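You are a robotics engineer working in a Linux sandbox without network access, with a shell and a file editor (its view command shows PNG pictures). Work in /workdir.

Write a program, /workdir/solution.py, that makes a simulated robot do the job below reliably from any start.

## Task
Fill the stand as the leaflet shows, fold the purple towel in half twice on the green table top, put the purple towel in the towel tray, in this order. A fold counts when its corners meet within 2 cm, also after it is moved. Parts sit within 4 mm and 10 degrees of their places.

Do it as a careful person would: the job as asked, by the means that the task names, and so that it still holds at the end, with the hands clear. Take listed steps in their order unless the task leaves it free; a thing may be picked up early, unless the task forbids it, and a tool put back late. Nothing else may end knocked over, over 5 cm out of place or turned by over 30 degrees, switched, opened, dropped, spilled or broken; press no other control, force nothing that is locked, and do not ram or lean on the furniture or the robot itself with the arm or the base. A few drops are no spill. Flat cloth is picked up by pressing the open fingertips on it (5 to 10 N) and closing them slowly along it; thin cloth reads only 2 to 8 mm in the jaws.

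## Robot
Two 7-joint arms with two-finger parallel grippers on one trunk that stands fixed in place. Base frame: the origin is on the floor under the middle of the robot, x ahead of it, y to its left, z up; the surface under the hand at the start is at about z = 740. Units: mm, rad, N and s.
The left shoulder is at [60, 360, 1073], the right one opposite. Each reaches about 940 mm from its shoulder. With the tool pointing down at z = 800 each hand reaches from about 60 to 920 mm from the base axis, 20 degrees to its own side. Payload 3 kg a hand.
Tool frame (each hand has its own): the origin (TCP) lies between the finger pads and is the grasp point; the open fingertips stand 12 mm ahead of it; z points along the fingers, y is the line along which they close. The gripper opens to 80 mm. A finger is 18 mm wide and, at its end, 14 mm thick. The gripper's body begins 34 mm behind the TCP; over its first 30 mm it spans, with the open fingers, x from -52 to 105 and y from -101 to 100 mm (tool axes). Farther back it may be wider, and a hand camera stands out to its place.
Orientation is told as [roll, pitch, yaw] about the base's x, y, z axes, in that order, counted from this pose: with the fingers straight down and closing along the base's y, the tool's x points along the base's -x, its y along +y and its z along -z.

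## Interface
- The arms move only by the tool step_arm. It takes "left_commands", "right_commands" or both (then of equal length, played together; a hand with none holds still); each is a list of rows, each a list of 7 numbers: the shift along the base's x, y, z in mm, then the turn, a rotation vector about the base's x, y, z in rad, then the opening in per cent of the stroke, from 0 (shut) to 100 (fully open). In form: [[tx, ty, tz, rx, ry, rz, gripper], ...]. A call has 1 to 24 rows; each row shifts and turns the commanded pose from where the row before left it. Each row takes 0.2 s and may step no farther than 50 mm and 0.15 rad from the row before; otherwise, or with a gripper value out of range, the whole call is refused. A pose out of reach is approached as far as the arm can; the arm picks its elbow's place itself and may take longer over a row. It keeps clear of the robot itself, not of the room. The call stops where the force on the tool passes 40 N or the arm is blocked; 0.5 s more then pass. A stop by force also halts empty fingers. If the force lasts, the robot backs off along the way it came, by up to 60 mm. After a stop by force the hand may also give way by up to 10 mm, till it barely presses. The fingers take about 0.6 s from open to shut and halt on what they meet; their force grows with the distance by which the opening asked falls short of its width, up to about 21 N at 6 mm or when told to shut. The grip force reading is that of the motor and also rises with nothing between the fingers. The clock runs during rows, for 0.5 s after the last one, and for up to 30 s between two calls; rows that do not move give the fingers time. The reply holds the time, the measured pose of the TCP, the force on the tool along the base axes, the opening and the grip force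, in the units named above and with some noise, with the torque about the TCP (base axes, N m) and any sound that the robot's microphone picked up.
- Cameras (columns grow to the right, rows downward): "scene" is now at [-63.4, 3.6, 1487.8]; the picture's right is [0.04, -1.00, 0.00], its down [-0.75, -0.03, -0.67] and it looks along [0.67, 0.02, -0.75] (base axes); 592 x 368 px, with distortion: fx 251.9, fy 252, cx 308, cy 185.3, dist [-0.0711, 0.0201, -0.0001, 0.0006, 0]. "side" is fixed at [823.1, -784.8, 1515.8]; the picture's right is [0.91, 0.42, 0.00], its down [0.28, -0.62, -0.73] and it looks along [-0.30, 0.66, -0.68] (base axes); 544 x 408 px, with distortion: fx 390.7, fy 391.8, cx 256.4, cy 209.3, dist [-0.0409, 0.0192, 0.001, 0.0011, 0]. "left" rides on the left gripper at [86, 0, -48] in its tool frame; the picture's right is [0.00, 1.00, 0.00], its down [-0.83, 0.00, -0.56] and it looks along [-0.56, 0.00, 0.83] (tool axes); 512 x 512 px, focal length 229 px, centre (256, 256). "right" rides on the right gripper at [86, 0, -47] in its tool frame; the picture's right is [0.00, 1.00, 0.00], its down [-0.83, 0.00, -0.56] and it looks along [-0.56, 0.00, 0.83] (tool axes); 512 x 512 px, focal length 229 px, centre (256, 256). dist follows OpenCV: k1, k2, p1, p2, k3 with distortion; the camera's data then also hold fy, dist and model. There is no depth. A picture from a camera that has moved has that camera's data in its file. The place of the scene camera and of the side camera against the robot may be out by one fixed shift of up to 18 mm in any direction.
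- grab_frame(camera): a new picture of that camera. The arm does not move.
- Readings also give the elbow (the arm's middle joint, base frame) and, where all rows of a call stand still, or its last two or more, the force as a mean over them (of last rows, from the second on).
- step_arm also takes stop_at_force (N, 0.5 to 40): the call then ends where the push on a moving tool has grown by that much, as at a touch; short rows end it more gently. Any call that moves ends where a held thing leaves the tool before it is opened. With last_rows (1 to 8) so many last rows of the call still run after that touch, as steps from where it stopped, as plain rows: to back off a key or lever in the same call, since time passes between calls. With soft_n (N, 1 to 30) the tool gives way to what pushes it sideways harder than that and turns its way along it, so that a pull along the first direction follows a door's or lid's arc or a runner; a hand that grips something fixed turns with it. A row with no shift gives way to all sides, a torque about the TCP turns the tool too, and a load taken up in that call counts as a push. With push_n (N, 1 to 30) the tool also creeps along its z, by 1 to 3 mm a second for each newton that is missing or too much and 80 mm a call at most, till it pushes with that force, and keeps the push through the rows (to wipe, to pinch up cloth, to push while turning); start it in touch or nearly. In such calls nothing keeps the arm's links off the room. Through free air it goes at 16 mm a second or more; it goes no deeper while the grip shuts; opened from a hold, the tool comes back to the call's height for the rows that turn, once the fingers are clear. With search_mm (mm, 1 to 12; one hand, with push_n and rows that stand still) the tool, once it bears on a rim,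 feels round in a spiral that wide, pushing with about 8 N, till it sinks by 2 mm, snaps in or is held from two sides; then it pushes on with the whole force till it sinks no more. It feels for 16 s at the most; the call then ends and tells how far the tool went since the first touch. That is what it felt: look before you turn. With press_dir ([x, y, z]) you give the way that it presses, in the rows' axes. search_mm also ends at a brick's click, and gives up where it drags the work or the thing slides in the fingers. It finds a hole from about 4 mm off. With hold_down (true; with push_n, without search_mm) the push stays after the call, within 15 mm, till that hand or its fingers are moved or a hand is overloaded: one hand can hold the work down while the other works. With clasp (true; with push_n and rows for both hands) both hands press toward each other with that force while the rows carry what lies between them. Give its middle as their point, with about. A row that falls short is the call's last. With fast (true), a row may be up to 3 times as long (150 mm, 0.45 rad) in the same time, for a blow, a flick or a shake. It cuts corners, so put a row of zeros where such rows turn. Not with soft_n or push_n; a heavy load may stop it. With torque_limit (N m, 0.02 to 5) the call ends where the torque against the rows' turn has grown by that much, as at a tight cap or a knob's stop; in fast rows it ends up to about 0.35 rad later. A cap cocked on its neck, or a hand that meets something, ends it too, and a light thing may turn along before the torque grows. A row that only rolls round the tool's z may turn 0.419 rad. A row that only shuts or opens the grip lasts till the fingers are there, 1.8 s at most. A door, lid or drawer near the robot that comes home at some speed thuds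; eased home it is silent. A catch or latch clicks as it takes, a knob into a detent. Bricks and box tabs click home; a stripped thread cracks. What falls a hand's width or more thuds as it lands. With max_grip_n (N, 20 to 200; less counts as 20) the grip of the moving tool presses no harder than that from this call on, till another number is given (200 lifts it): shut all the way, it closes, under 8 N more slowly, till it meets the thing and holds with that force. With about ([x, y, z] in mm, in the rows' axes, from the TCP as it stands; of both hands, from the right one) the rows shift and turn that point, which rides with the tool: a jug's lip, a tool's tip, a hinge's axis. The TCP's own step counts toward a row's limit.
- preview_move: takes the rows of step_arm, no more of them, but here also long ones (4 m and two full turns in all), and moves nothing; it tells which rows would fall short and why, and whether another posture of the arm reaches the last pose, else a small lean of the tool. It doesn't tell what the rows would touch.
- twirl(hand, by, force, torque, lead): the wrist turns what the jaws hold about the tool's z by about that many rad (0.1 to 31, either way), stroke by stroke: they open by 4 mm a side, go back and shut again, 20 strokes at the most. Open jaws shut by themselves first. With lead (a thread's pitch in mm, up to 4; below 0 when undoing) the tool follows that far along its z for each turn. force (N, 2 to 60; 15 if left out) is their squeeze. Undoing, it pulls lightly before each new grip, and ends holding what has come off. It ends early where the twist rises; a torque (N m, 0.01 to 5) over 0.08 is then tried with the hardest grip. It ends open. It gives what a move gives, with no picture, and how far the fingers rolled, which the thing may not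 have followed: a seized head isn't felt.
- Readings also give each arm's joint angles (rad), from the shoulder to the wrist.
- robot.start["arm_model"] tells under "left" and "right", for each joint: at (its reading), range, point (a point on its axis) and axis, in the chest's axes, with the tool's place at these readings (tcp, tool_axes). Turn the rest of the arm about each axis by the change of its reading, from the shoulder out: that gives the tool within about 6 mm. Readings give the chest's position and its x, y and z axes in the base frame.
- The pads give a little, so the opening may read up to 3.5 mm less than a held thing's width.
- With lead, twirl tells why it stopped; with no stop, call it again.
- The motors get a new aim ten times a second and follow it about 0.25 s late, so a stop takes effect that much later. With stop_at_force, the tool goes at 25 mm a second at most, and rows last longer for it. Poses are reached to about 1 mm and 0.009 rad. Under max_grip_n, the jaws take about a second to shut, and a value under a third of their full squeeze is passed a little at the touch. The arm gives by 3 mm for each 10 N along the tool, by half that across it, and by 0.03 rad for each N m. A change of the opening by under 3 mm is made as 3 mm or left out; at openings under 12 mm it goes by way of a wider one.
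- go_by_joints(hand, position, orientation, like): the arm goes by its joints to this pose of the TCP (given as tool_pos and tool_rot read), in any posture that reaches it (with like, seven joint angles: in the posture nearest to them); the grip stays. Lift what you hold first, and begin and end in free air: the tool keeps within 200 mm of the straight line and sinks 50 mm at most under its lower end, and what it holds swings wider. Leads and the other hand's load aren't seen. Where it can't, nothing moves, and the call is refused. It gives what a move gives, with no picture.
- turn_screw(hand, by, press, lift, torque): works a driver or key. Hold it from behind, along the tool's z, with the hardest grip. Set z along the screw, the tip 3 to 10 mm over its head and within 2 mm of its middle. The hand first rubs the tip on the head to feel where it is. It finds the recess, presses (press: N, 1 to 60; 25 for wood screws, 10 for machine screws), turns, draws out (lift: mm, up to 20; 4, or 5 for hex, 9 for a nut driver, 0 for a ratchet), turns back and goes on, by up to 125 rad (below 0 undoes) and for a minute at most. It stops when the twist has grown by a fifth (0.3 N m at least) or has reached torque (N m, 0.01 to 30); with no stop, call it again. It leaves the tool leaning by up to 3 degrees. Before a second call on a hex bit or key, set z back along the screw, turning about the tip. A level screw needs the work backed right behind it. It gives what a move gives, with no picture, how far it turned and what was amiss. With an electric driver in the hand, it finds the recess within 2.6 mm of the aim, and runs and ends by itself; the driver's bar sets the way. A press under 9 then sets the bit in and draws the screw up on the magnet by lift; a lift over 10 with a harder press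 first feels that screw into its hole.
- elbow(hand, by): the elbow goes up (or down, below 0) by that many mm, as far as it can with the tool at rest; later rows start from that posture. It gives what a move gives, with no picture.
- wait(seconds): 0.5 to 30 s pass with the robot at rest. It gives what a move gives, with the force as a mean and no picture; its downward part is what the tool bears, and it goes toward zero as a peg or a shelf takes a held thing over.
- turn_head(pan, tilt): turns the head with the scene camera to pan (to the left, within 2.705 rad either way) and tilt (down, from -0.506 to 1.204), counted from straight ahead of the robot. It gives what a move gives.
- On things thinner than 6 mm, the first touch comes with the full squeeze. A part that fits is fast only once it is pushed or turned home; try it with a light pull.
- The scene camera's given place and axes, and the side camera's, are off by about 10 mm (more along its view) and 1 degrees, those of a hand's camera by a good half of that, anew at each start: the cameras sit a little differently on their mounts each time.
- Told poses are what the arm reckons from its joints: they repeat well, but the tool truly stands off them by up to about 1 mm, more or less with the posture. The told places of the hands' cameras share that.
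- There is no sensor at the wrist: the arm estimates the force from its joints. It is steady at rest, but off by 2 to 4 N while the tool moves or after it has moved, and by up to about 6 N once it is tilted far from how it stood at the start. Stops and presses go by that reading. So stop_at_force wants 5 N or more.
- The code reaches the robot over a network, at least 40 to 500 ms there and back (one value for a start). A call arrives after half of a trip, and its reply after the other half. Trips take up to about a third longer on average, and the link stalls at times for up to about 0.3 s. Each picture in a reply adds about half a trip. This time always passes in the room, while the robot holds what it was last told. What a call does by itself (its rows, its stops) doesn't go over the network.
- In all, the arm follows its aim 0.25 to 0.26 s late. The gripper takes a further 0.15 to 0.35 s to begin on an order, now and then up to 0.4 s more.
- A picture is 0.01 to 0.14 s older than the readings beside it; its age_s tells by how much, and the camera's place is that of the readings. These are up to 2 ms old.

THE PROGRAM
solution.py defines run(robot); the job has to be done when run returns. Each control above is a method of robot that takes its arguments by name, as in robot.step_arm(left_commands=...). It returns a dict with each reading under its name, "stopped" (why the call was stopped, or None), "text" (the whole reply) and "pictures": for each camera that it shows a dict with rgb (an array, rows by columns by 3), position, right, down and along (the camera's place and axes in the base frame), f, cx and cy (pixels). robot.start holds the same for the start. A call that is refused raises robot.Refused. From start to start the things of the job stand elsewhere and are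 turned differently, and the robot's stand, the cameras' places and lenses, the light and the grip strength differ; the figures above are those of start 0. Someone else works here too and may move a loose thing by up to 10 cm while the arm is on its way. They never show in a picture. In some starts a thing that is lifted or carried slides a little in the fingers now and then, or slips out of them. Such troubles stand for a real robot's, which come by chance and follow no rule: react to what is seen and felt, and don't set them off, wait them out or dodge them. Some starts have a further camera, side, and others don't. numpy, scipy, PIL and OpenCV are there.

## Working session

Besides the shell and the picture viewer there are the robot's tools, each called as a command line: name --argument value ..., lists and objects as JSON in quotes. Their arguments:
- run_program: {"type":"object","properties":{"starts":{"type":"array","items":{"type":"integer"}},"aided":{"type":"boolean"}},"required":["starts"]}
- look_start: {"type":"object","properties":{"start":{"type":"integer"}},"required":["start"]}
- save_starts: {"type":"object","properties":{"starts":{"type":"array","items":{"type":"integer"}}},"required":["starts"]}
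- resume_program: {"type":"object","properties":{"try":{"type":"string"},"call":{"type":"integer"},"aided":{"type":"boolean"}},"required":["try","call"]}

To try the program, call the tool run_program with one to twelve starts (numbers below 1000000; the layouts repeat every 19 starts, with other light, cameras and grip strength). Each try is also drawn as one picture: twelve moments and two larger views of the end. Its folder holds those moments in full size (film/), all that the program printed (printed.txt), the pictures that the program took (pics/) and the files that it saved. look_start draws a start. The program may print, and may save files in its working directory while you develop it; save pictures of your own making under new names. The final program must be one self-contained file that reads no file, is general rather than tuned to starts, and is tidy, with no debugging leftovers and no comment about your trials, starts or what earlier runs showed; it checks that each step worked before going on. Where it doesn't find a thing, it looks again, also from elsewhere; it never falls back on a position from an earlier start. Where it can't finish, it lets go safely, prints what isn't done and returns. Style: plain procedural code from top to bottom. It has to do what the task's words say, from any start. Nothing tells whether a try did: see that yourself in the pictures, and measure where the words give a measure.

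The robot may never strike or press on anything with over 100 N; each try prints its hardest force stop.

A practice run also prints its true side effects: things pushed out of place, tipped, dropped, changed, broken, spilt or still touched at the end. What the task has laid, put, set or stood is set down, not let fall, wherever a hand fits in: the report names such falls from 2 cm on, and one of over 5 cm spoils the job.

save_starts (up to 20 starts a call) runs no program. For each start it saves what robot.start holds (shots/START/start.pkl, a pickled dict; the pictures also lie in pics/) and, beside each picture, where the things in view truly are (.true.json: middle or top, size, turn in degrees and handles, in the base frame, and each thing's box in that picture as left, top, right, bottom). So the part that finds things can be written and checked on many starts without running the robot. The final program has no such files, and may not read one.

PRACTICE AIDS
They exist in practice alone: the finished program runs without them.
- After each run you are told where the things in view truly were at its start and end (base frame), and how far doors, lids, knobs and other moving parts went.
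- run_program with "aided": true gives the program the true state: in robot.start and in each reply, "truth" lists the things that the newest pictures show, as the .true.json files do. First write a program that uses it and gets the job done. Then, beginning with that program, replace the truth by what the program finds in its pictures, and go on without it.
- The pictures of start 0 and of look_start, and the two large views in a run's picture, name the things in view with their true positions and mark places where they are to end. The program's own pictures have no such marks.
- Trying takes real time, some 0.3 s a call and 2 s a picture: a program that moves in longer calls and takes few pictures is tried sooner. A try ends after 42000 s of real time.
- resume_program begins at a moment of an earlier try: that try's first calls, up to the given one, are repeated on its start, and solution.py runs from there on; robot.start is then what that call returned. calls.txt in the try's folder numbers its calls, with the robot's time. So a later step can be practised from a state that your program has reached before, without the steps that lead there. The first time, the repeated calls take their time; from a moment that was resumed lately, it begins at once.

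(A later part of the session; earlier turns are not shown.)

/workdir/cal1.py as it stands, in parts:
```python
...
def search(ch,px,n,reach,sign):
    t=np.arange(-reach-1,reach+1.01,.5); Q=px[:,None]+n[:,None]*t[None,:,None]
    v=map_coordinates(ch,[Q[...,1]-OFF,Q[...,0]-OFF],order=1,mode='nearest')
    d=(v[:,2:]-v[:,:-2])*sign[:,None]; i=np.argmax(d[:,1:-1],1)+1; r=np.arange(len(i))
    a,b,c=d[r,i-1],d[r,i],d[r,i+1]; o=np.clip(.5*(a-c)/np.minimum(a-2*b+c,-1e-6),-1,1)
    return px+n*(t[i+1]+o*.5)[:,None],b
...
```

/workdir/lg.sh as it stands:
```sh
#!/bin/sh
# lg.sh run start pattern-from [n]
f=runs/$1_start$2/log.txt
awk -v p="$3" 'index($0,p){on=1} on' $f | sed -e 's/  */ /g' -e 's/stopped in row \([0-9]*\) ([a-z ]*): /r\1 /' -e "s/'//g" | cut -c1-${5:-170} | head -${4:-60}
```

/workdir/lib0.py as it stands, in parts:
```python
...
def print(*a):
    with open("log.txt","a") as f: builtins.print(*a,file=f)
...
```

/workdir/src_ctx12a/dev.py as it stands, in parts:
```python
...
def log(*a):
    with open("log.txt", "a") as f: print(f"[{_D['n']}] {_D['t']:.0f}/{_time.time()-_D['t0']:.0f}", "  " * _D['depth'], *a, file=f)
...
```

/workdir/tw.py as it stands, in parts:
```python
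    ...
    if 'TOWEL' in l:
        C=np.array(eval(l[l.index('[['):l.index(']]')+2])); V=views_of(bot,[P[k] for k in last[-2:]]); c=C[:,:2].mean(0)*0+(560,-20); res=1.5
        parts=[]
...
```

```bash
cd /workdir && cat > f1d.py <<'E'
# all fold-1 pinches: true offset toward top half, inset, yaw skew, gaps, result
import re,glob,sys,numpy as np
np.set_printoptions(precision=1,suppress=True,linewidth=200)
rows=[]
for f in sorted(glob.glob('runs/0[2345]*_start*/log.txt')):
    run=f.split('/')[1]
    if int(run[:3])<int(sys.argv[1]): continue
    L=[re.sub(r'\s+',' ',l) for l in open(f)]; C=None; st=None
    for l in L:
        if 'TOWEL [[' in l:
            C=np.array(eval(l[l.index('[['):l.index(']]')+2]),float)
            if st and st.get('picks') and 'done' in st:
                C0=st['C0']; out=[]
                for k,(h,p) in enumerate(st['picks'].items()):
                    i=np.argsort(np.linalg.norm(C0[:,:2]-p[:2],axis=1))[:2]; a,b=C0[i[0],:2],C0[i[1],:2]
                    fw=st.get('fw')
                    if fw is None: continue
                    if (a-b)@fw>0: a,b=b,a; i=i[::-1]   # a: rear half = lies on the table? 
                    u=(a-b)/np.linalg.norm(a-b); m=(a+b)/2; n=np.array([-u[1],u[0]]); n*=np.sign(n@(C0[:,:2].mean(0)-m))
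                    off=(p[:2]-m)@u; ins=(p[:2]-m)@n; sk=(p[3]-np.arctan2(n[1],n[0])+np.pi)%(2*np.pi)-np.pi
                    D=C[i[0],:2]-C[i[1],:2]; w=np.array([-fw[1],fw[0]]); w*=np.sign(w[1])*(1 if h=='left' else -1)
                    g=st['gaps']; out.append(f"{h[0]} off {off:5.1f} ins {ins:4.1f} w {np.linalg.norm(a-b):3.0f} sk {sk:5.2f} g {g[0][k] if g else '':>4}>{g[-1][k] if g else '':>4} d {-(D@fw):4.0f} {D@w:4.0f}")
                print(run.replace('_start',':'),st['n'],st['gap'],f"fw{fw[0]:+.0f}" if fw is not None else '',' | '.join(out),st.get('left',''))
                st=None
        if '> fold_l' in l: st=dict(C0=C,n=l.split()[0],gaps=[])
        if st is None: continue
        if '< fold_l' in l: st['done']=1
        if '> pinch {' in l and 'picks' not in st:
            st['picks']={h:np.array(v.split(),float) for h,v in re.findall(r'(left|right):\[([^\]]*)\]',l)}; st['gap']=l.split()[-1][:2]
        if 'done' not in st and re.search(r' \. \d+ ',l):
            g=re.findall(r' g([\d.]+)',l)
            if len(g)==2 and max(map(float,g))<25:
                st['gaps'].append(g); P=[np.array(eval(v),float) for v in re.findall(r' [lr] (\[[^\]]*\])',l)]
                if P[0][2]>800 and 'fw' not in st:
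                    c=st['C0'][:,:2].mean(0); u=P[0][:2]-P[1][:2]; u=np.array([u[1],-u[0]])/np.linalg.norm(u); st['fw']=-u*np.sign(u@((P[0]+P[1])[:2]/2-c))
            if 'left the tool' in l: st['left']='LEFT'
        if '> release' in l and 'done' not in st:
            m=re.search(r'\} \[([^\]]*)\]',l)
            if m: st['fw']=np.array(m[1].split(),float)
        if '< lay_layers False' in l and 'fw' not in st: st['fw']=np.array([-1.,0])
E
python3 f1d.py 29
```

```text
029:20 [274] 48 fw-1 l off   1.3 ins 20.7 w 272 sk  0.02 g  3.8> 3.8 d    5   -3 | r off  -1.4 ins 20.3 w 267 sk -0.00 g  4.2> 3.8 d    2    2 
029:26 [270] 48 fw+1 l off  -1.9 ins 20.8 w 271 sk  0.02 g  4.2> 3.8 d    7    1 | r off  -1.0 ins 19.1 w 269 sk -0.00 g  4.2> 4.2 d    5   -0 
029:29 [243] 48 fw-1 l off   1.8 ins 21.6 w 270 sk -0.03 g  4.6> 4.3 d   -4    5 | r off   0.6 ins 22.5 w 269 sk -0.02 g  4.7> 4.6 d    1   -6 
029:3 [204] 48 fw-1 l off  -4.5 ins 23.4 w 272 sk  0.02 g  7.7> 3.8 d    6   -1 | r off  -0.5 ins 20.7 w 267 sk  0.01 g  6.3> 5.6 d    1    6 
029:4 [184] 48 fw-1 l off  -0.9 ins 21.4 w 270 sk  0.01 g  4.3> 4.1 d    2   -2 | r off   1.2 ins 20.9 w 272 sk  0.03 g  4.3> 4.1 d    3    3 
034:39 [217] 48 fw-1 l off  -0.6 ins 20.6 w 271 sk -0.46 g  4.2> 3.8 d    8    5 | r off   0.5 ins 21.0 w 278 sk -0.41 g  4.5> 4.2 d    0   -3 
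034:40 [275] 48 fw-1 l off  -0.4 ins 22.8 w 276 sk -0.25 g  4.4> 4.2 d    1    6 | r off  -0.5 ins 21.4 w 276 sk -0.27 g  4.4> 4.2 d    3   -5 
034:43 [238] 48 fw-1 l off  -4.7 ins 22.3 w 276 sk -0.40 g  3.6> 3.5 d   62    9 | r off   0.8 ins 20.2 w 276 sk -0.44 g  4.3> 3.6 d   13   -1 
034:45 [193] 48 fw-1 l off  -3.0 ins 19.1 w 272 sk -0.25 g  4.0> 4.0 d    8    6 | r off   0.8 ins 21.1 w 275 sk -0.22 g  4.0> 4.0 d    4   -6 
034:46 [205] 48 fw-1 l off   0.4 ins 19.6 w 274 sk -0.47 g  4.3> 4.0 d   -3   10 | r off  -3.7 ins 21.4 w 275 sk -0.48 g  8.9> 4.0 d    8   -7 
034:47 [233] 48 fw-1 l off   2.1 ins 20.6 w 275 sk  0.23 g  5.0> 4.6 d   12  -16 | r off   1.7 ins 20.5 w 277 sk  0.29 g  4.2> 3.8 d  -14   15 
034:48 [171] 48   LEFT
034:48 [233] 48 fw-1 l off   1.7 ins 20.9 w 273 sk -0.47 g  4.2> 3.8 d   16   10 | r off   4.3 ins 21.5 w 277 sk -0.43 g  6.0> 3.7 d   13  -11 
034:48 [380] 48 fw-1 l off   2.2 ins 21.1 w 275 sk -0.45 g  8.5> 4.1 d   17   15 | r off   3.7 ins 19.9 w 276 sk -0.40 g  6.6> 6.1 d    8  -15 
034:49 [197] 48 fw-1 l off   0.5 ins 21.9 w 273 sk  0.22 g  4.3> 4.3 d    7   -4 | r off   1.7 ins 21.5 w 278 sk  0.26 g  6.6> 3.9 d    3    6 
034:50 [165] 48 fw-1 l off  -3.0 ins 22.1 w 275 sk -0.39 g  3.6> 3.4 d    9    5 | r off   0.2 ins 20.9 w 271 sk -0.45 g  4.2> 3.8 d    4   -3 
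034:53 [293] 48 fw-1 l off  -3.6 ins 21.4 w 278 sk -0.41 g  4.2> 3.9 d    6    9 | r off  -4.7 ins 20.0 w 271 sk -0.43 g  6.9> 3.6 d    5   -9 
047:100 [168] 48 fw-1 l off   2.9 ins 19.6 w 275 sk  0.39 g  5.0> 4.6 d    4  -12 | r off   3.3 ins 20.1 w 272 sk  0.35 g  4.6> 4.6 d   19   10 
047:100 [300] 48 fw-1 l off   2.1 ins 21.6 w 273 sk  0.37 g  7.2> 4.0 d    5   -5 | r off   3.4 ins 19.9 w 277 sk  0.31 g  7.6> 4.0 d   12    3 
047:102 [193] 48 fw-1 l off   4.3 ins 18.6 w 274 sk -0.37 g  8.0> 3.8 d   12    8 | r off   3.4 ins 20.8 w 275 sk -0.33 g  8.4> 4.5 d    5  -10 
047:102 [292] 48 fw-1 l off   1.7 ins 20.0 w 277 sk -0.30 g  7.7> 4.2 d   12   -0 | r off   0.9 ins 22.4 w 265 sk -0.34 g  8.0> 4.2 d    3   -3 
047:104 [306] 48 fw-1 l off   2.6 ins 21.9 w 272 sk  0.37 g  4.8> 4.8 d   10  -14 | r off   1.6 ins 21.2 w 268 sk  0.32 g  5.4> 4.8 d    5   11 
047:105 [284] 48 fw-1 l off   5.1 ins 21.0 w 276 sk -0.37 g  2.9> 2.7 d   -1   12 | r off   5.7 ins 19.6 w 275 sk -0.34 g  8.4> 4.2 d    8  -13 
047:105 [409] 48 fw-1 l off   4.9 ins 22.4 w 275 sk -0.37 g  8.0> 2.7 d   18    9 | r off   5.1 ins 20.2 w 275 sk -0.35 g  4.2> 4.0 d    9   -6 
047:106 [327] 48 fw-1 l off   2.2 ins 22.5 w 277 sk -0.31 g  4.5> 4.3 d   14    4 | r off  -0.6 ins 19.9 w 272 sk -0.36 g  4.5> 4.0 d   39   -7 
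047:106 [413] 48 fw-1 l off   5.2 ins 22.3 w 268 sk -0.35 g  4.8> 4.6 d    5    2 | r off   4.2 ins 20.3 w 279 sk -0.31 g  8.5> 4.6 d   83   23 
047:107 [237] 48 fw-1 l off   3.0 ins 22.6 w 272 sk -0.40 g  4.5> 4.3 d   12    9 | r off   5.8 ins 20.8 w 274 sk -0.35 g  3.8> 3.4 d    3   -8 
047:107 [341] 48 fw-1 l off   2.5 ins 21.2 w 276 sk -0.32 g  4.5> 4.2 d    8    5 | r off   3.7 ins 21.5 w 275 sk -0.38 g  8.5> 4.2 d    3   -8 
047:108 [191] 48 fw-1 l off   1.5 ins 20.9 w 277 sk -0.31 g 14.0> 4.5 d   15    1 | r off   1.8 ins 21.4 w 273 sk -0.33 g 13.7> 2.5 d    6   -2 LEFT
047:108 [378] 48 fw-1 l off   3.5 ins 20.2 w 273 sk -0.37 g  8.1> 4.8 d   12    8 | r off   3.0 ins 20.8 w 276 sk -0.33 g  5.0> 4.8 d   -3   -9 
047:112 [164] 48 fw-1 l off   0.9 ins 20.0 w 273 sk -0.32 g  6.8> 3.8 d   13    6 | r off   4.9 ins 20.4 w 276 sk -0.36 g  8.0> 3.0 d   -0   -4 
047:112 [324] 48 fw-1 l off   2.6 ins 22.1 w 276 sk -0.31 g  4.2> 4.0 d   13    1 | r off   4.3 ins 20.9 w 273 sk -0.36 g  4.0> 3.5 d    4   -5 
047:113 [199] 48 fw-1 l off   1.4 ins 23.4 w 275 sk -0.36 g  4.2> 4.0 d  205    3 | r off   6.0 ins 21.1 w 275 sk -0.33 g  7.7> 0.0 d  271   -0 LEFT
047:113 [317] 48 fw-1 l off   2.5 ins 22.3 w 276 sk -0.36 g  4.0> 4.0 d  231    3 | r off   5.7 ins 21.3 w 277 sk -0.32 g  0.0> 0.0 d  271    0 
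047:113 [347] 48 fw-1 l off   0.1 ins 23.1 w 273 sk -0.34 g  6.6> 4.2 d   12   10 | r off   5.0 ins 21.1 w 277 sk -0.37 g  7.7> 4.0 d    9   -9 
047:117 [335] 48 fw-1 l off   3.2 ins 19.9 w 266 sk  0.33 g  6.4> 5.6 d   -9  -16 | r off   5.3 ins 20.0 w 275 sk  0.41 g  6.4> 6.0 d   -0   14 
049:101 [334] 48 fw-1 l off   6.0 ins 20.9 w 273 sk  0.32 g  4.6> 4.3 d   -8  -18 | r off   8.1 ins 20.6 w 275 sk  0.37 g  4.6> 4.3 d  -14   22 
049:101 [386] 48 fw-1 l off   4.4 ins 21.7 w 276 sk  0.37 g  1.0> 1.0 d  267   -7 | r off   6.3 ins 20.5 w 274 sk  0.32 g  4.0> 4.0 d  233    6 
049:103 [285] 48 fw-1 l off  10.0 ins 19.6 w 276 sk -0.32 g  0.0> 0.0 d  264   27 | r off   0.2 ins 19.8 w 272 sk -0.37 g  5.1> 5.1 d  230  -24 
049:103 [315] 48 fw-1 l off   7.9 ins 20.2 w 276 sk -0.35 g  3.0> 2.7 d  -24   18 | r off   2.3 ins 20.0 w 273 sk -0.39 g  4.3> 4.1 d   11  -18 
049:106 [236] 48 fw-1 l off   6.7 ins 22.7 w 274 sk  0.33 g  7.6> 0.0 d  258   -2 | r off   7.5 ins 20.6 w 278 sk  0.36 g  8.5> 0.0 d  263   -1 LEFT
049:106 [265] 48 fw-1 l off   5.2 ins 21.5 w 274 sk  0.32 g  4.6> 4.6 d  232   -8 | r off   7.5 ins 20.6 w 275 sk  0.35 g  0.0> 0.0 d  271    6 
049:106 [309] 48 fw-1 l off   6.8 ins 22.3 w 273 sk  0.36 g  4.0> 3.8 d   13  -13 | r off   6.5 ins 20.6 w 273 sk  0.38 g  7.6> 3.9 d   14   13 
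049:109 [211] 48 fw-1 l off   9.3 ins 20.0 w 276 sk -0.37 g  8.4> 4.6 d  -21   18 | r off   4.3 ins 21.4 w 276 sk -0.33 g  8.7> 4.6 d  -10  -20 
049:109 [269] 48 fw-1 l off   7.7 ins 19.6 w 275 sk -0.34 g  8.4> 3.8 d   14   10 | r off   3.5 ins 20.0 w 275 sk -0.38 g  4.3> 4.1 d   10   -8 
049:110 [413] 48 fw-1 l off   7.4 ins 20.2 w 277 sk -0.37 g  4.1> 3.8 d  -25   20 | r off   3.8 ins 23.8 w 275 sk -0.33 g  4.3> 4.3 d   15  -22 
049:110 [457] 48 fw-1 l off   4.0 ins 20.8 w 276 sk -0.31 g  4.3> 4.1 d   16    8 | r off   0.9 ins 24.1 w 274 sk -0.36 g  5.5> 5.0 d   11   -6 
049:111 [321] 48 fw-1 l off   8.9 ins 21.7 w 275 sk -0.37 g  8.0> 8.0 d  259    5 | r off   6.4 ins 21.1 w 276 sk -0.33 g  0.0> 0.0 d  269   -3 
049:111 [337] 48 fw-1 l off   6.9 ins 21.9 w 259 sk -0.38 g  7.2> 7.0 d  197    6 | r off   6.5 ins 20.2 w 269 sk -0.37 g  8.0> 0.0 d  271  -11 LEFT
049:111 [368] 48 fw-1 l off   9.2 ins 21.7 w 273 sk -0.37 g  3.8> 3.6 d  -31   20 | r off   6.8 ins 20.2 w 274 sk -0.34 g  4.2> 4.0 d    7  -20 
049:114 [175] 48 fw-1 l off   6.4 ins 20.8 w 274 sk -0.36 g 14.5> 5.7 d   12   41 | r off   3.4 ins 21.7 w 276 sk -0.40 g 14.2> 4.6 d   15  -22 LEFT
049:114 [324] 48 fw-1 l off  10.6 ins 21.5 w 275 sk -0.38 g  7.3> 4.4 d  -25   20 | r off   5.4 ins 20.1 w 275 sk -0.34 g  8.1> 4.4 d   -9  -22 
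049:115 [211] 48 fw-1 l off   8.0 ins 20.2 w 278 sk -0.32 g  3.1> 2.8 d    1   -7 | r off   3.2 ins 20.7 w 274 sk -0.36 g  7.0> 2.6 d   37   14 
049:115 [256] 48 fw-1 l off   6.7 ins 21.2 w 279 sk -0.33 g  7.1> 4.1 d   -4   20 | r off   4.3 ins 21.1 w 275 sk -0.37 g  7.9> 4.6 d    7  -20 
049:115 [301] 48 fw-1 l off   6.8 ins 20.3 w 276 sk -0.34 g  7.3> 3.7 d    4    5 | r off   4.6 ins 20.0 w 276 sk -0.38 g  7.0> 3.7 d    2  -11 
049:116 [305] 48 fw-1 l off   7.1 ins 23.1 w 274 sk -0.33 g  3.2> 2.9 d    8    6 | r off   3.9 ins 20.6 w 271 sk -0.40 g  4.3> 4.1 d    6   -8 
049:116 [456] 48 fw-1 l off   9.6 ins 21.4 w 279 sk -0.31 g  4.9> 4.6 d  -19   16 | r off   2.9 ins 20.6 w 272 sk -0.35 g  7.5> 4.3 d   -4  -13 
049:118 [168] 48 fw-1 l off   7.0 ins 19.6 w 278 sk -0.27 g  3.8> 3.8 d  210   -5 | r off   5.0 ins 20.9 w 266 sk -0.35 g  8.6> 0.0 d  264    6 LEFT
049:118 [213] 48 fw-1 l off   7.9 ins 21.5 w 275 sk -0.36 g  2.6> 2.6 d  240   -1 | r off   7.6 ins 19.9 w 274 sk -0.31 g  8.0> 0.0 d  257    4 LEFT
049:118 [244] 48 fw-1 l off   6.7 ins 21.0 w 273 sk -0.33 g  3.8> 3.8 d  236    5 | r off   6.5 ins 19.3 w 275 sk -0.36 g  0.0> 0.0 d  267   -2 
049:119 [169] 48 fw-1 l off   4.1 ins 18.1 w 275 sk -0.29 g  4.0> 4.0 d  230  -54 | r off   4.7 ins 21.2 w 273 sk -0.34 g  0.0> 0.0 d  260   64 
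049:119 [255] 48 fw-1 l off   4.1 ins 18.8 w 275 sk -0.30 g 10.4> 4.0 d  233  -42 | r off   5.3 ins 19.6 w 276 sk -0.35 g 11.2> 0.0 d  263   51 LEFT
049:119 [350] 48 fw-1 l off   4.9 ins 18.4 w 273 sk -0.30 g  4.0> 4.0 d   63  -44 | r off   4.3 ins 19.3 w 273 sk -0.35 g  2.6> 0.0 d   46    7 LEFT
049:119 [410] 48 fw-1 l off   3.3 ins 18.0 w 274 sk -0.31 g  4.0> 4.0 d   13    4 | r off   3.9 ins 19.4 w 272 sk -0.36 g  3.8> 3.4 d    6   -2 
049:121 [357] 48 fw-1 l off  12.1 ins 18.9 w 275 sk -0.40 g  4.6> 4.6 d  -14   25 | r off   1.8 ins 21.8 w 277 sk -0.36 g  4.8> 4.8 d   18  -22 
```

```bash
cd /workdir; python3 tw.py 049 101 6 15 && cp v/a.png v/a1.png && python3 tw.py 049 119 4 16 && cp v/a.png v/a2.png
```

```text
Traceback (most recent call last):
  File "/workdir/tw.py", line 16, in <module>
    use=(parts[0][1]&((X[...,1]>C[:,1].mean())|~parts[1][1]))[...,None]; im=np.where(use,parts[0][0],parts[1][0]).copy()
                                                ~~~~~^^^
IndexError: list index out of range
```

View /workdir/v/a1.png

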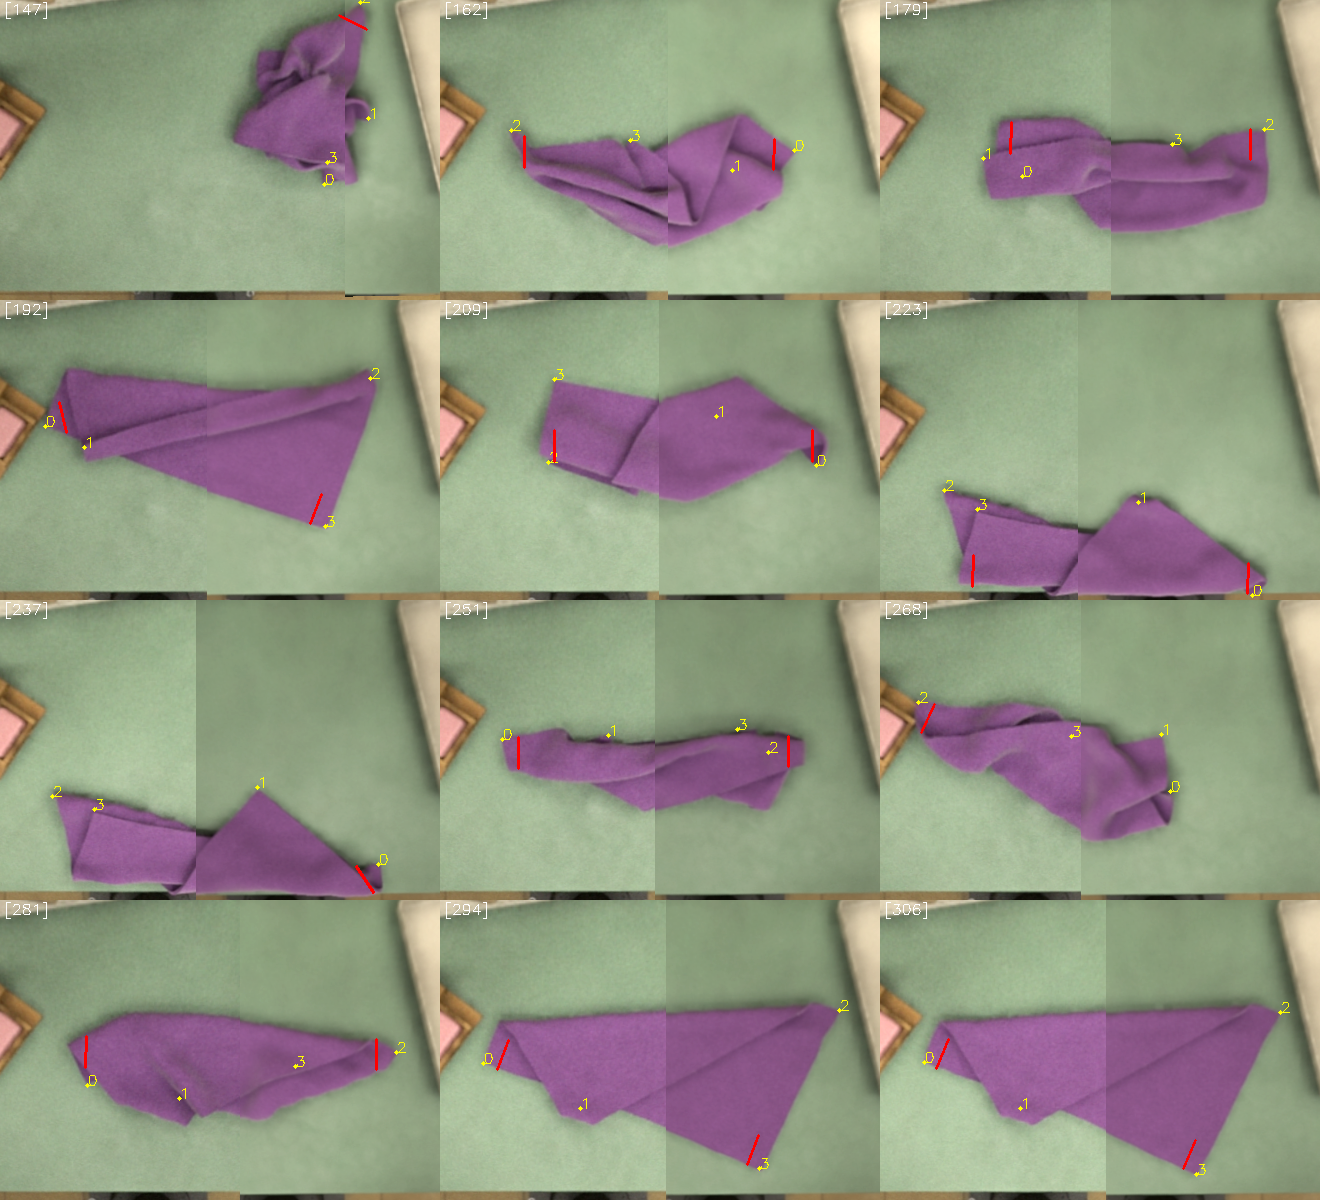

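View /workdir/v/a2.png

```text
The path /workdir/v/a2.png does not exist. Please provide a valid path.
```

```bash
cd /workdir && sed -i 's/    if .TOWEL. in l:/    if "TOWEL" in l and len(last)<2: last=[]\n    elif "TOWEL" in l:/; s/c=C\[:,:2\].mean(0)\*0+(560,-20)/c=C[:,:2].mean(0)/' tw.py && python3 tw.py 049 101 4 13 && cp v/a.png v/a1.png && python3 tw.py 049 119 4 16 && cp v/a.png v/a2.png
```

```text
(no output)
```

View /workdir/v/a1.png

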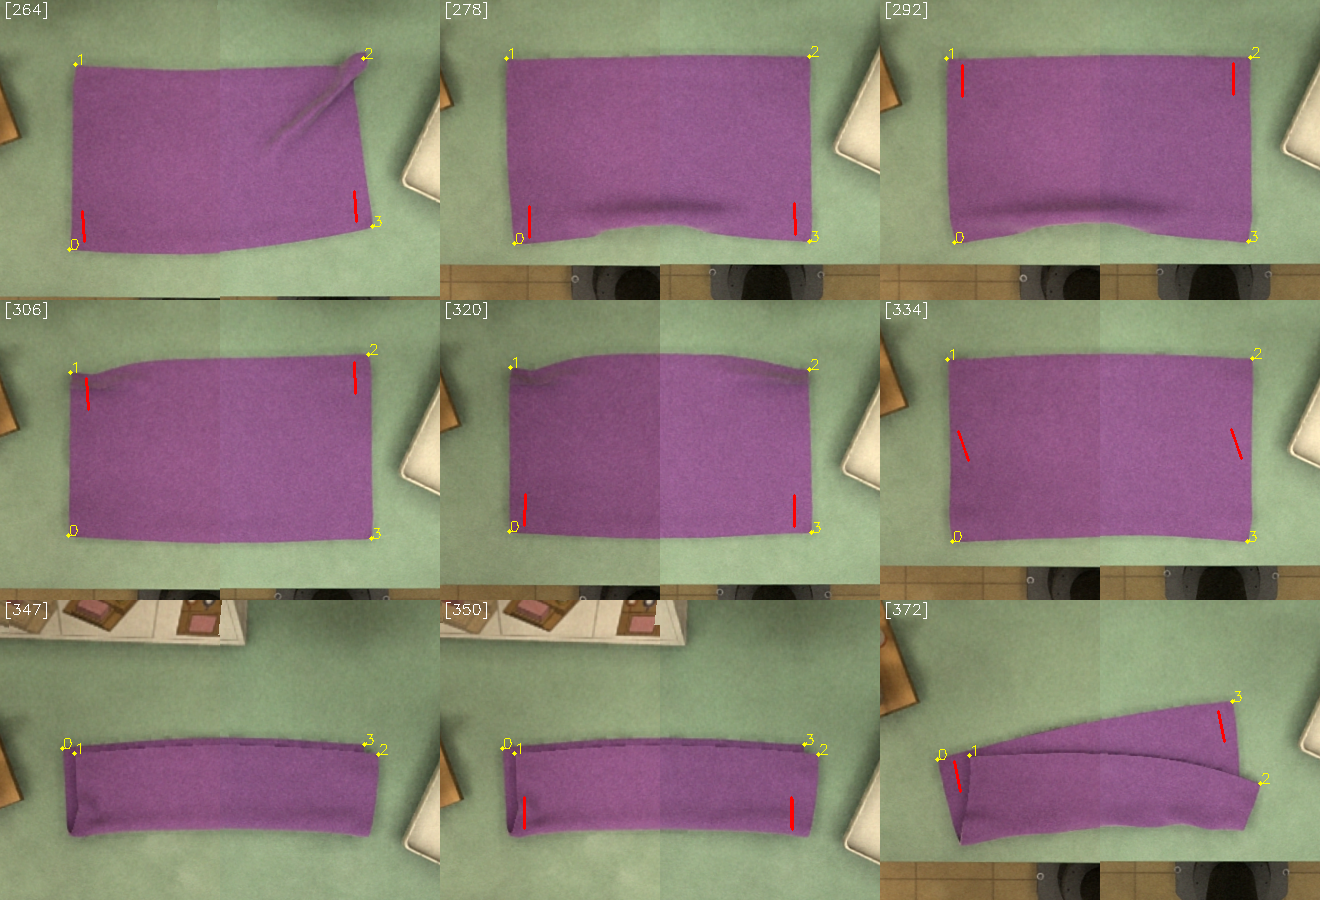

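View /workdir/v/a2.png

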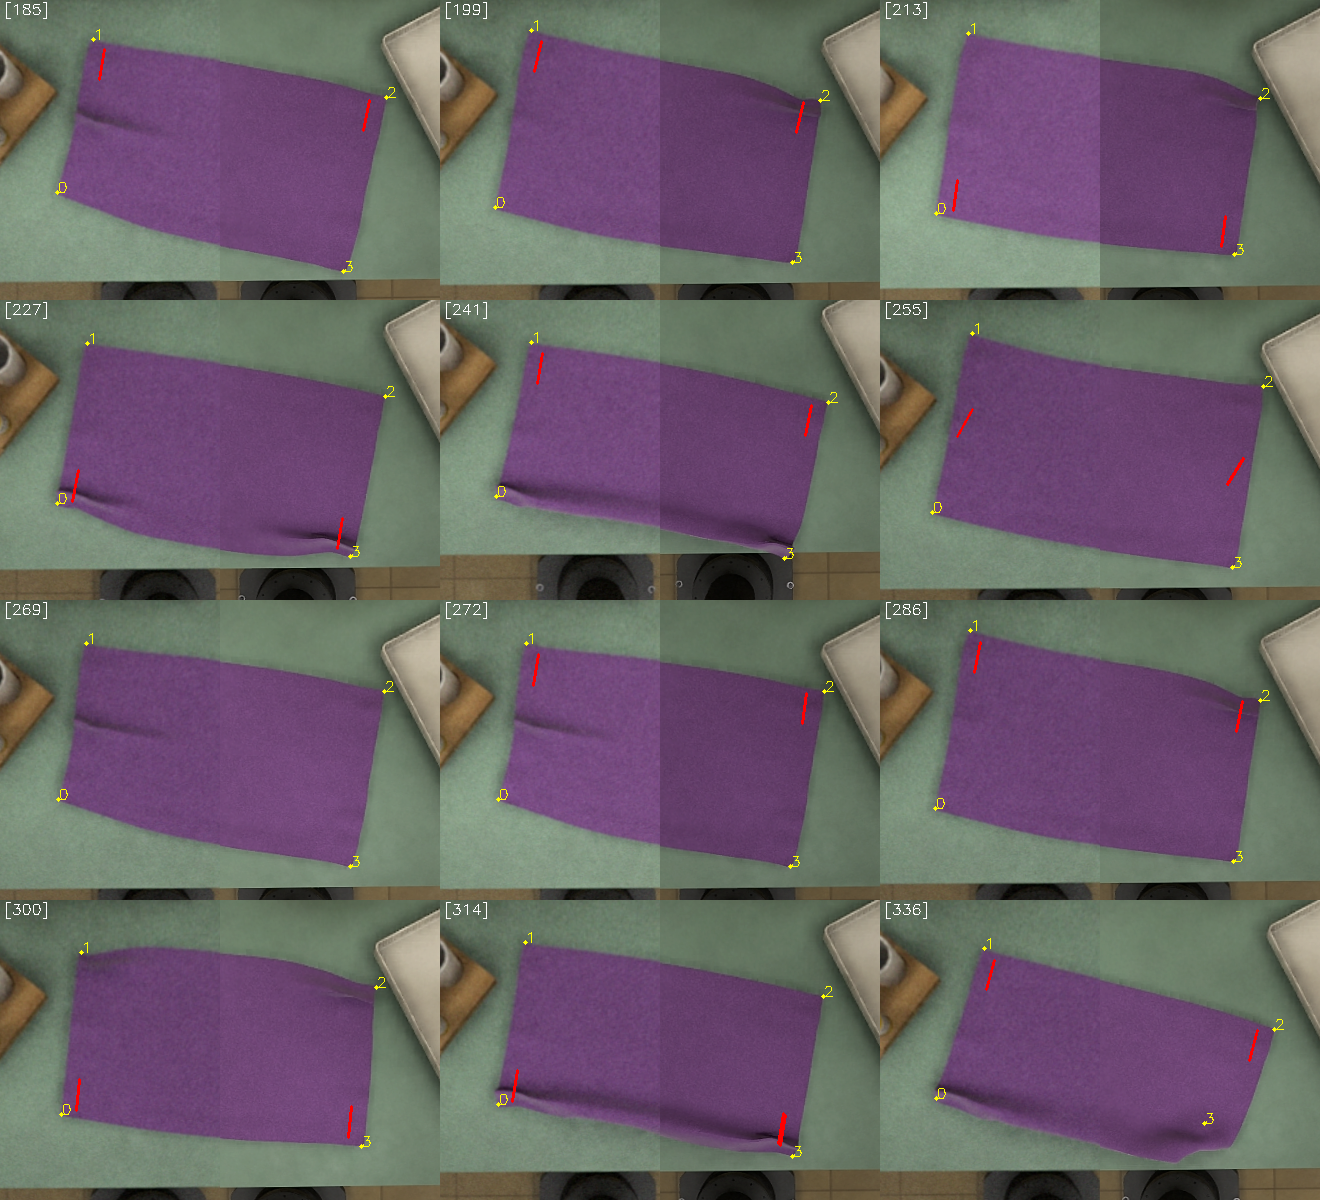

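```bash
cd /workdir && python3 tw.py 049 118 8 20 && cp v/a.png v/a1.png && python3 tw.py 049 110 1 16 && cp v/a.png v/a2.png; grep -n "arm near\|passed i" runs/049_start106/log.txt | cut -c1-60; ./lg.sh 049 106 "[309]" 60 200 | grep -B3 -A7 "arm was bl" | cut -c1-260;  ./lg.sh 049 106 "> carry_to" 22 260
```

```text
783:[320] 690/3956  . 20  l [480.7, 339.3, 895.4] [-1.93  0.
858:[362] 763/4229      . 19 {'push_n': 8} r [372.2, -51.1, 
[319] 688/3953 < fold_lengthwise True
[319] 688/3953 > give_up_hold 
[319] 688/3953 < give_up_hold None
[320] 690/3956 . 20 l [480.7, 339.3, 895.4] [-1.93 0.27 0.41] F[-0.4, 0.7, 2.4] g80.0 r [298.0, -5.4, 894.6] [ 0.96 0.28 -0.42] F[-0.9, -0.2, 1.0] g80.0 STOP r4 the arm was blocked (arm near the other
[321] 692/3961 . 18 l [483.1, 335.4, 922.7] [-1.68 0.28 0.35] F[0.4, -0.5, 0.6] g80.0 NOTE left hand out of reach, approached as far as the arm can: row 4 (row 4: the arm would meet the other arm; sho
[322] 693/3963 . 11 r [297.9, -5.3, 894.4] [ 0.96 0.28 -0.42] F[0.4, -0.9, 0.7] g80.0 NOTE right hand out of reach, approached as far as the arm can: row 1 (row 1: the arm would meet the other arm; sh
[323] 693/3965 pic 65 left
[324] 693/3966 pic 66 right
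[324] 693/3966 TOWEL [[387, -85, 743], [393, -103, 749], [620, 291, 745], [615, 309, 743]] open 0.53 top 762.0
[324] 693/3966 seen 63756 [([396, -102], 1.7, 0.3), ([611, 309], 2.2, 2.0), ([509, 362], 1.7, 0.1), ([281, -20], 1.8, 0.4)]
[324] 693/3966 rect [456.31 131.18 -0.54] [137.76 463.75] 17.5
[357] 754/4200 > carry_to_tray 
[358] 754/4201 > pinch {right:[371.12 -54.14 764. -0.59 0. 0.2 ]} 70.00 [0.55 0.83]
[359] 759/4207 . 21 r [371.8, -54.0, 789.4] [-0.59 -0. 0.2 ] F[1.5, -0.5, 2.2] g70.0 NOTE stops so far: 1
[360] 761/4214 . 7 {stop_at_force: 7, max_grip_n: 200} r [371.1, -53.8, 763.8] [-0.59 -0. 0.2 ] F[4.2, 0.7, 0.5] g70.0 NOTE stops so far: 1
[361] 762/4222 . 5 {push_n: 8} r [371.4, -53.5, 761.4] [-0.58 -0. 0.19] F[3.1, -3.4, 6.5] g70.0 NOTE stops so far: 1
[362] 763/4229 . 19 {push_n: 8} r [372.2, -51.1, 761.2] [-0.58 0. 0.2 ] F[2.7, -1.4, 2.6] g57.4 STOP r3 the force on the tool passed its limit at 40 N (the readings are from after the stop); the commanded pose is now the me
[363] 768/4267 . 15 {push_n: 8} r [387.5, -28.3, 765.3] [-0.58 -0. 0.2 ] F[0.1, -2.5, 10.6] g14.5 NOTE stops so far: 2, the hardest at 40 N
[364] 768/4280 . 1 r [387.5, -28.3, 765.3] [-0.58 -0. 0.2 ] F[0.2, -2.5, 10.5] g14.5 NOTE stops so far: 2, the hardest at 40 N
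[364] 768/4280 < pinch None
[365] 774/4364 . 24 r [582.1, -219.7, 979.0] [-1.39 0. -0.01] F[2.2, 0.7, -0.2] g14.2 NOTE stops so far: 2, the hardest at 40 N
[366] 775/4381 . 3 r [604.9, -263.1, 980.0] [-1.52 0. -0.01] F[2.0, 1.3, -1.2] g14.2 NOTE stops so far: 2, the hardest at 40 N
[367] 775/4383 pic 74 right
[367] 775/4383 = find ([0. 0. 0.] 0.00) 0.0s
[367] 775/4383 > lay_layers {right:<(5, 6)>} 60 0
[368] 777/4407 . 5 r [605.1, -262.4, 962.2] [-1.52 -0.01 -0.3 ] F[2.5, 0.0, -1.8] g13.9 NOTE stops so far: 2, the hardest at 40 N
[369] 781/4462 . 16 r [408.1, -272.2, 792.7] [-1.51 0. 0.29] F[0.6, 0.8, -0.6] g13.8 NOTE stops so far: 2, the hardest at 40 N
[369] 781/4462 > release {right:<(5, 6)>} [-1. -0.05] 60 0
[370] 782/4479 . 4 r [381.8, -274.3, 792.4] [-1.51 0. 0.3 ] F[2.3, 0.8, 1.8] g68.5 NOTE stops so far: 2, the hardest at 40 N
[371] 786/4510 . 5 r [382.1, -273.6, 875.2] [-1.51 0. 0.3 ] F[1.1, 0.5, 0.0] g68.5 NOTE stops so far: 2, the hardest at 40 N
[371] 786/4510 < release None
[371] 786/4510 < lay_layers True
[371] 786/4510 < carry_to_tray True
```

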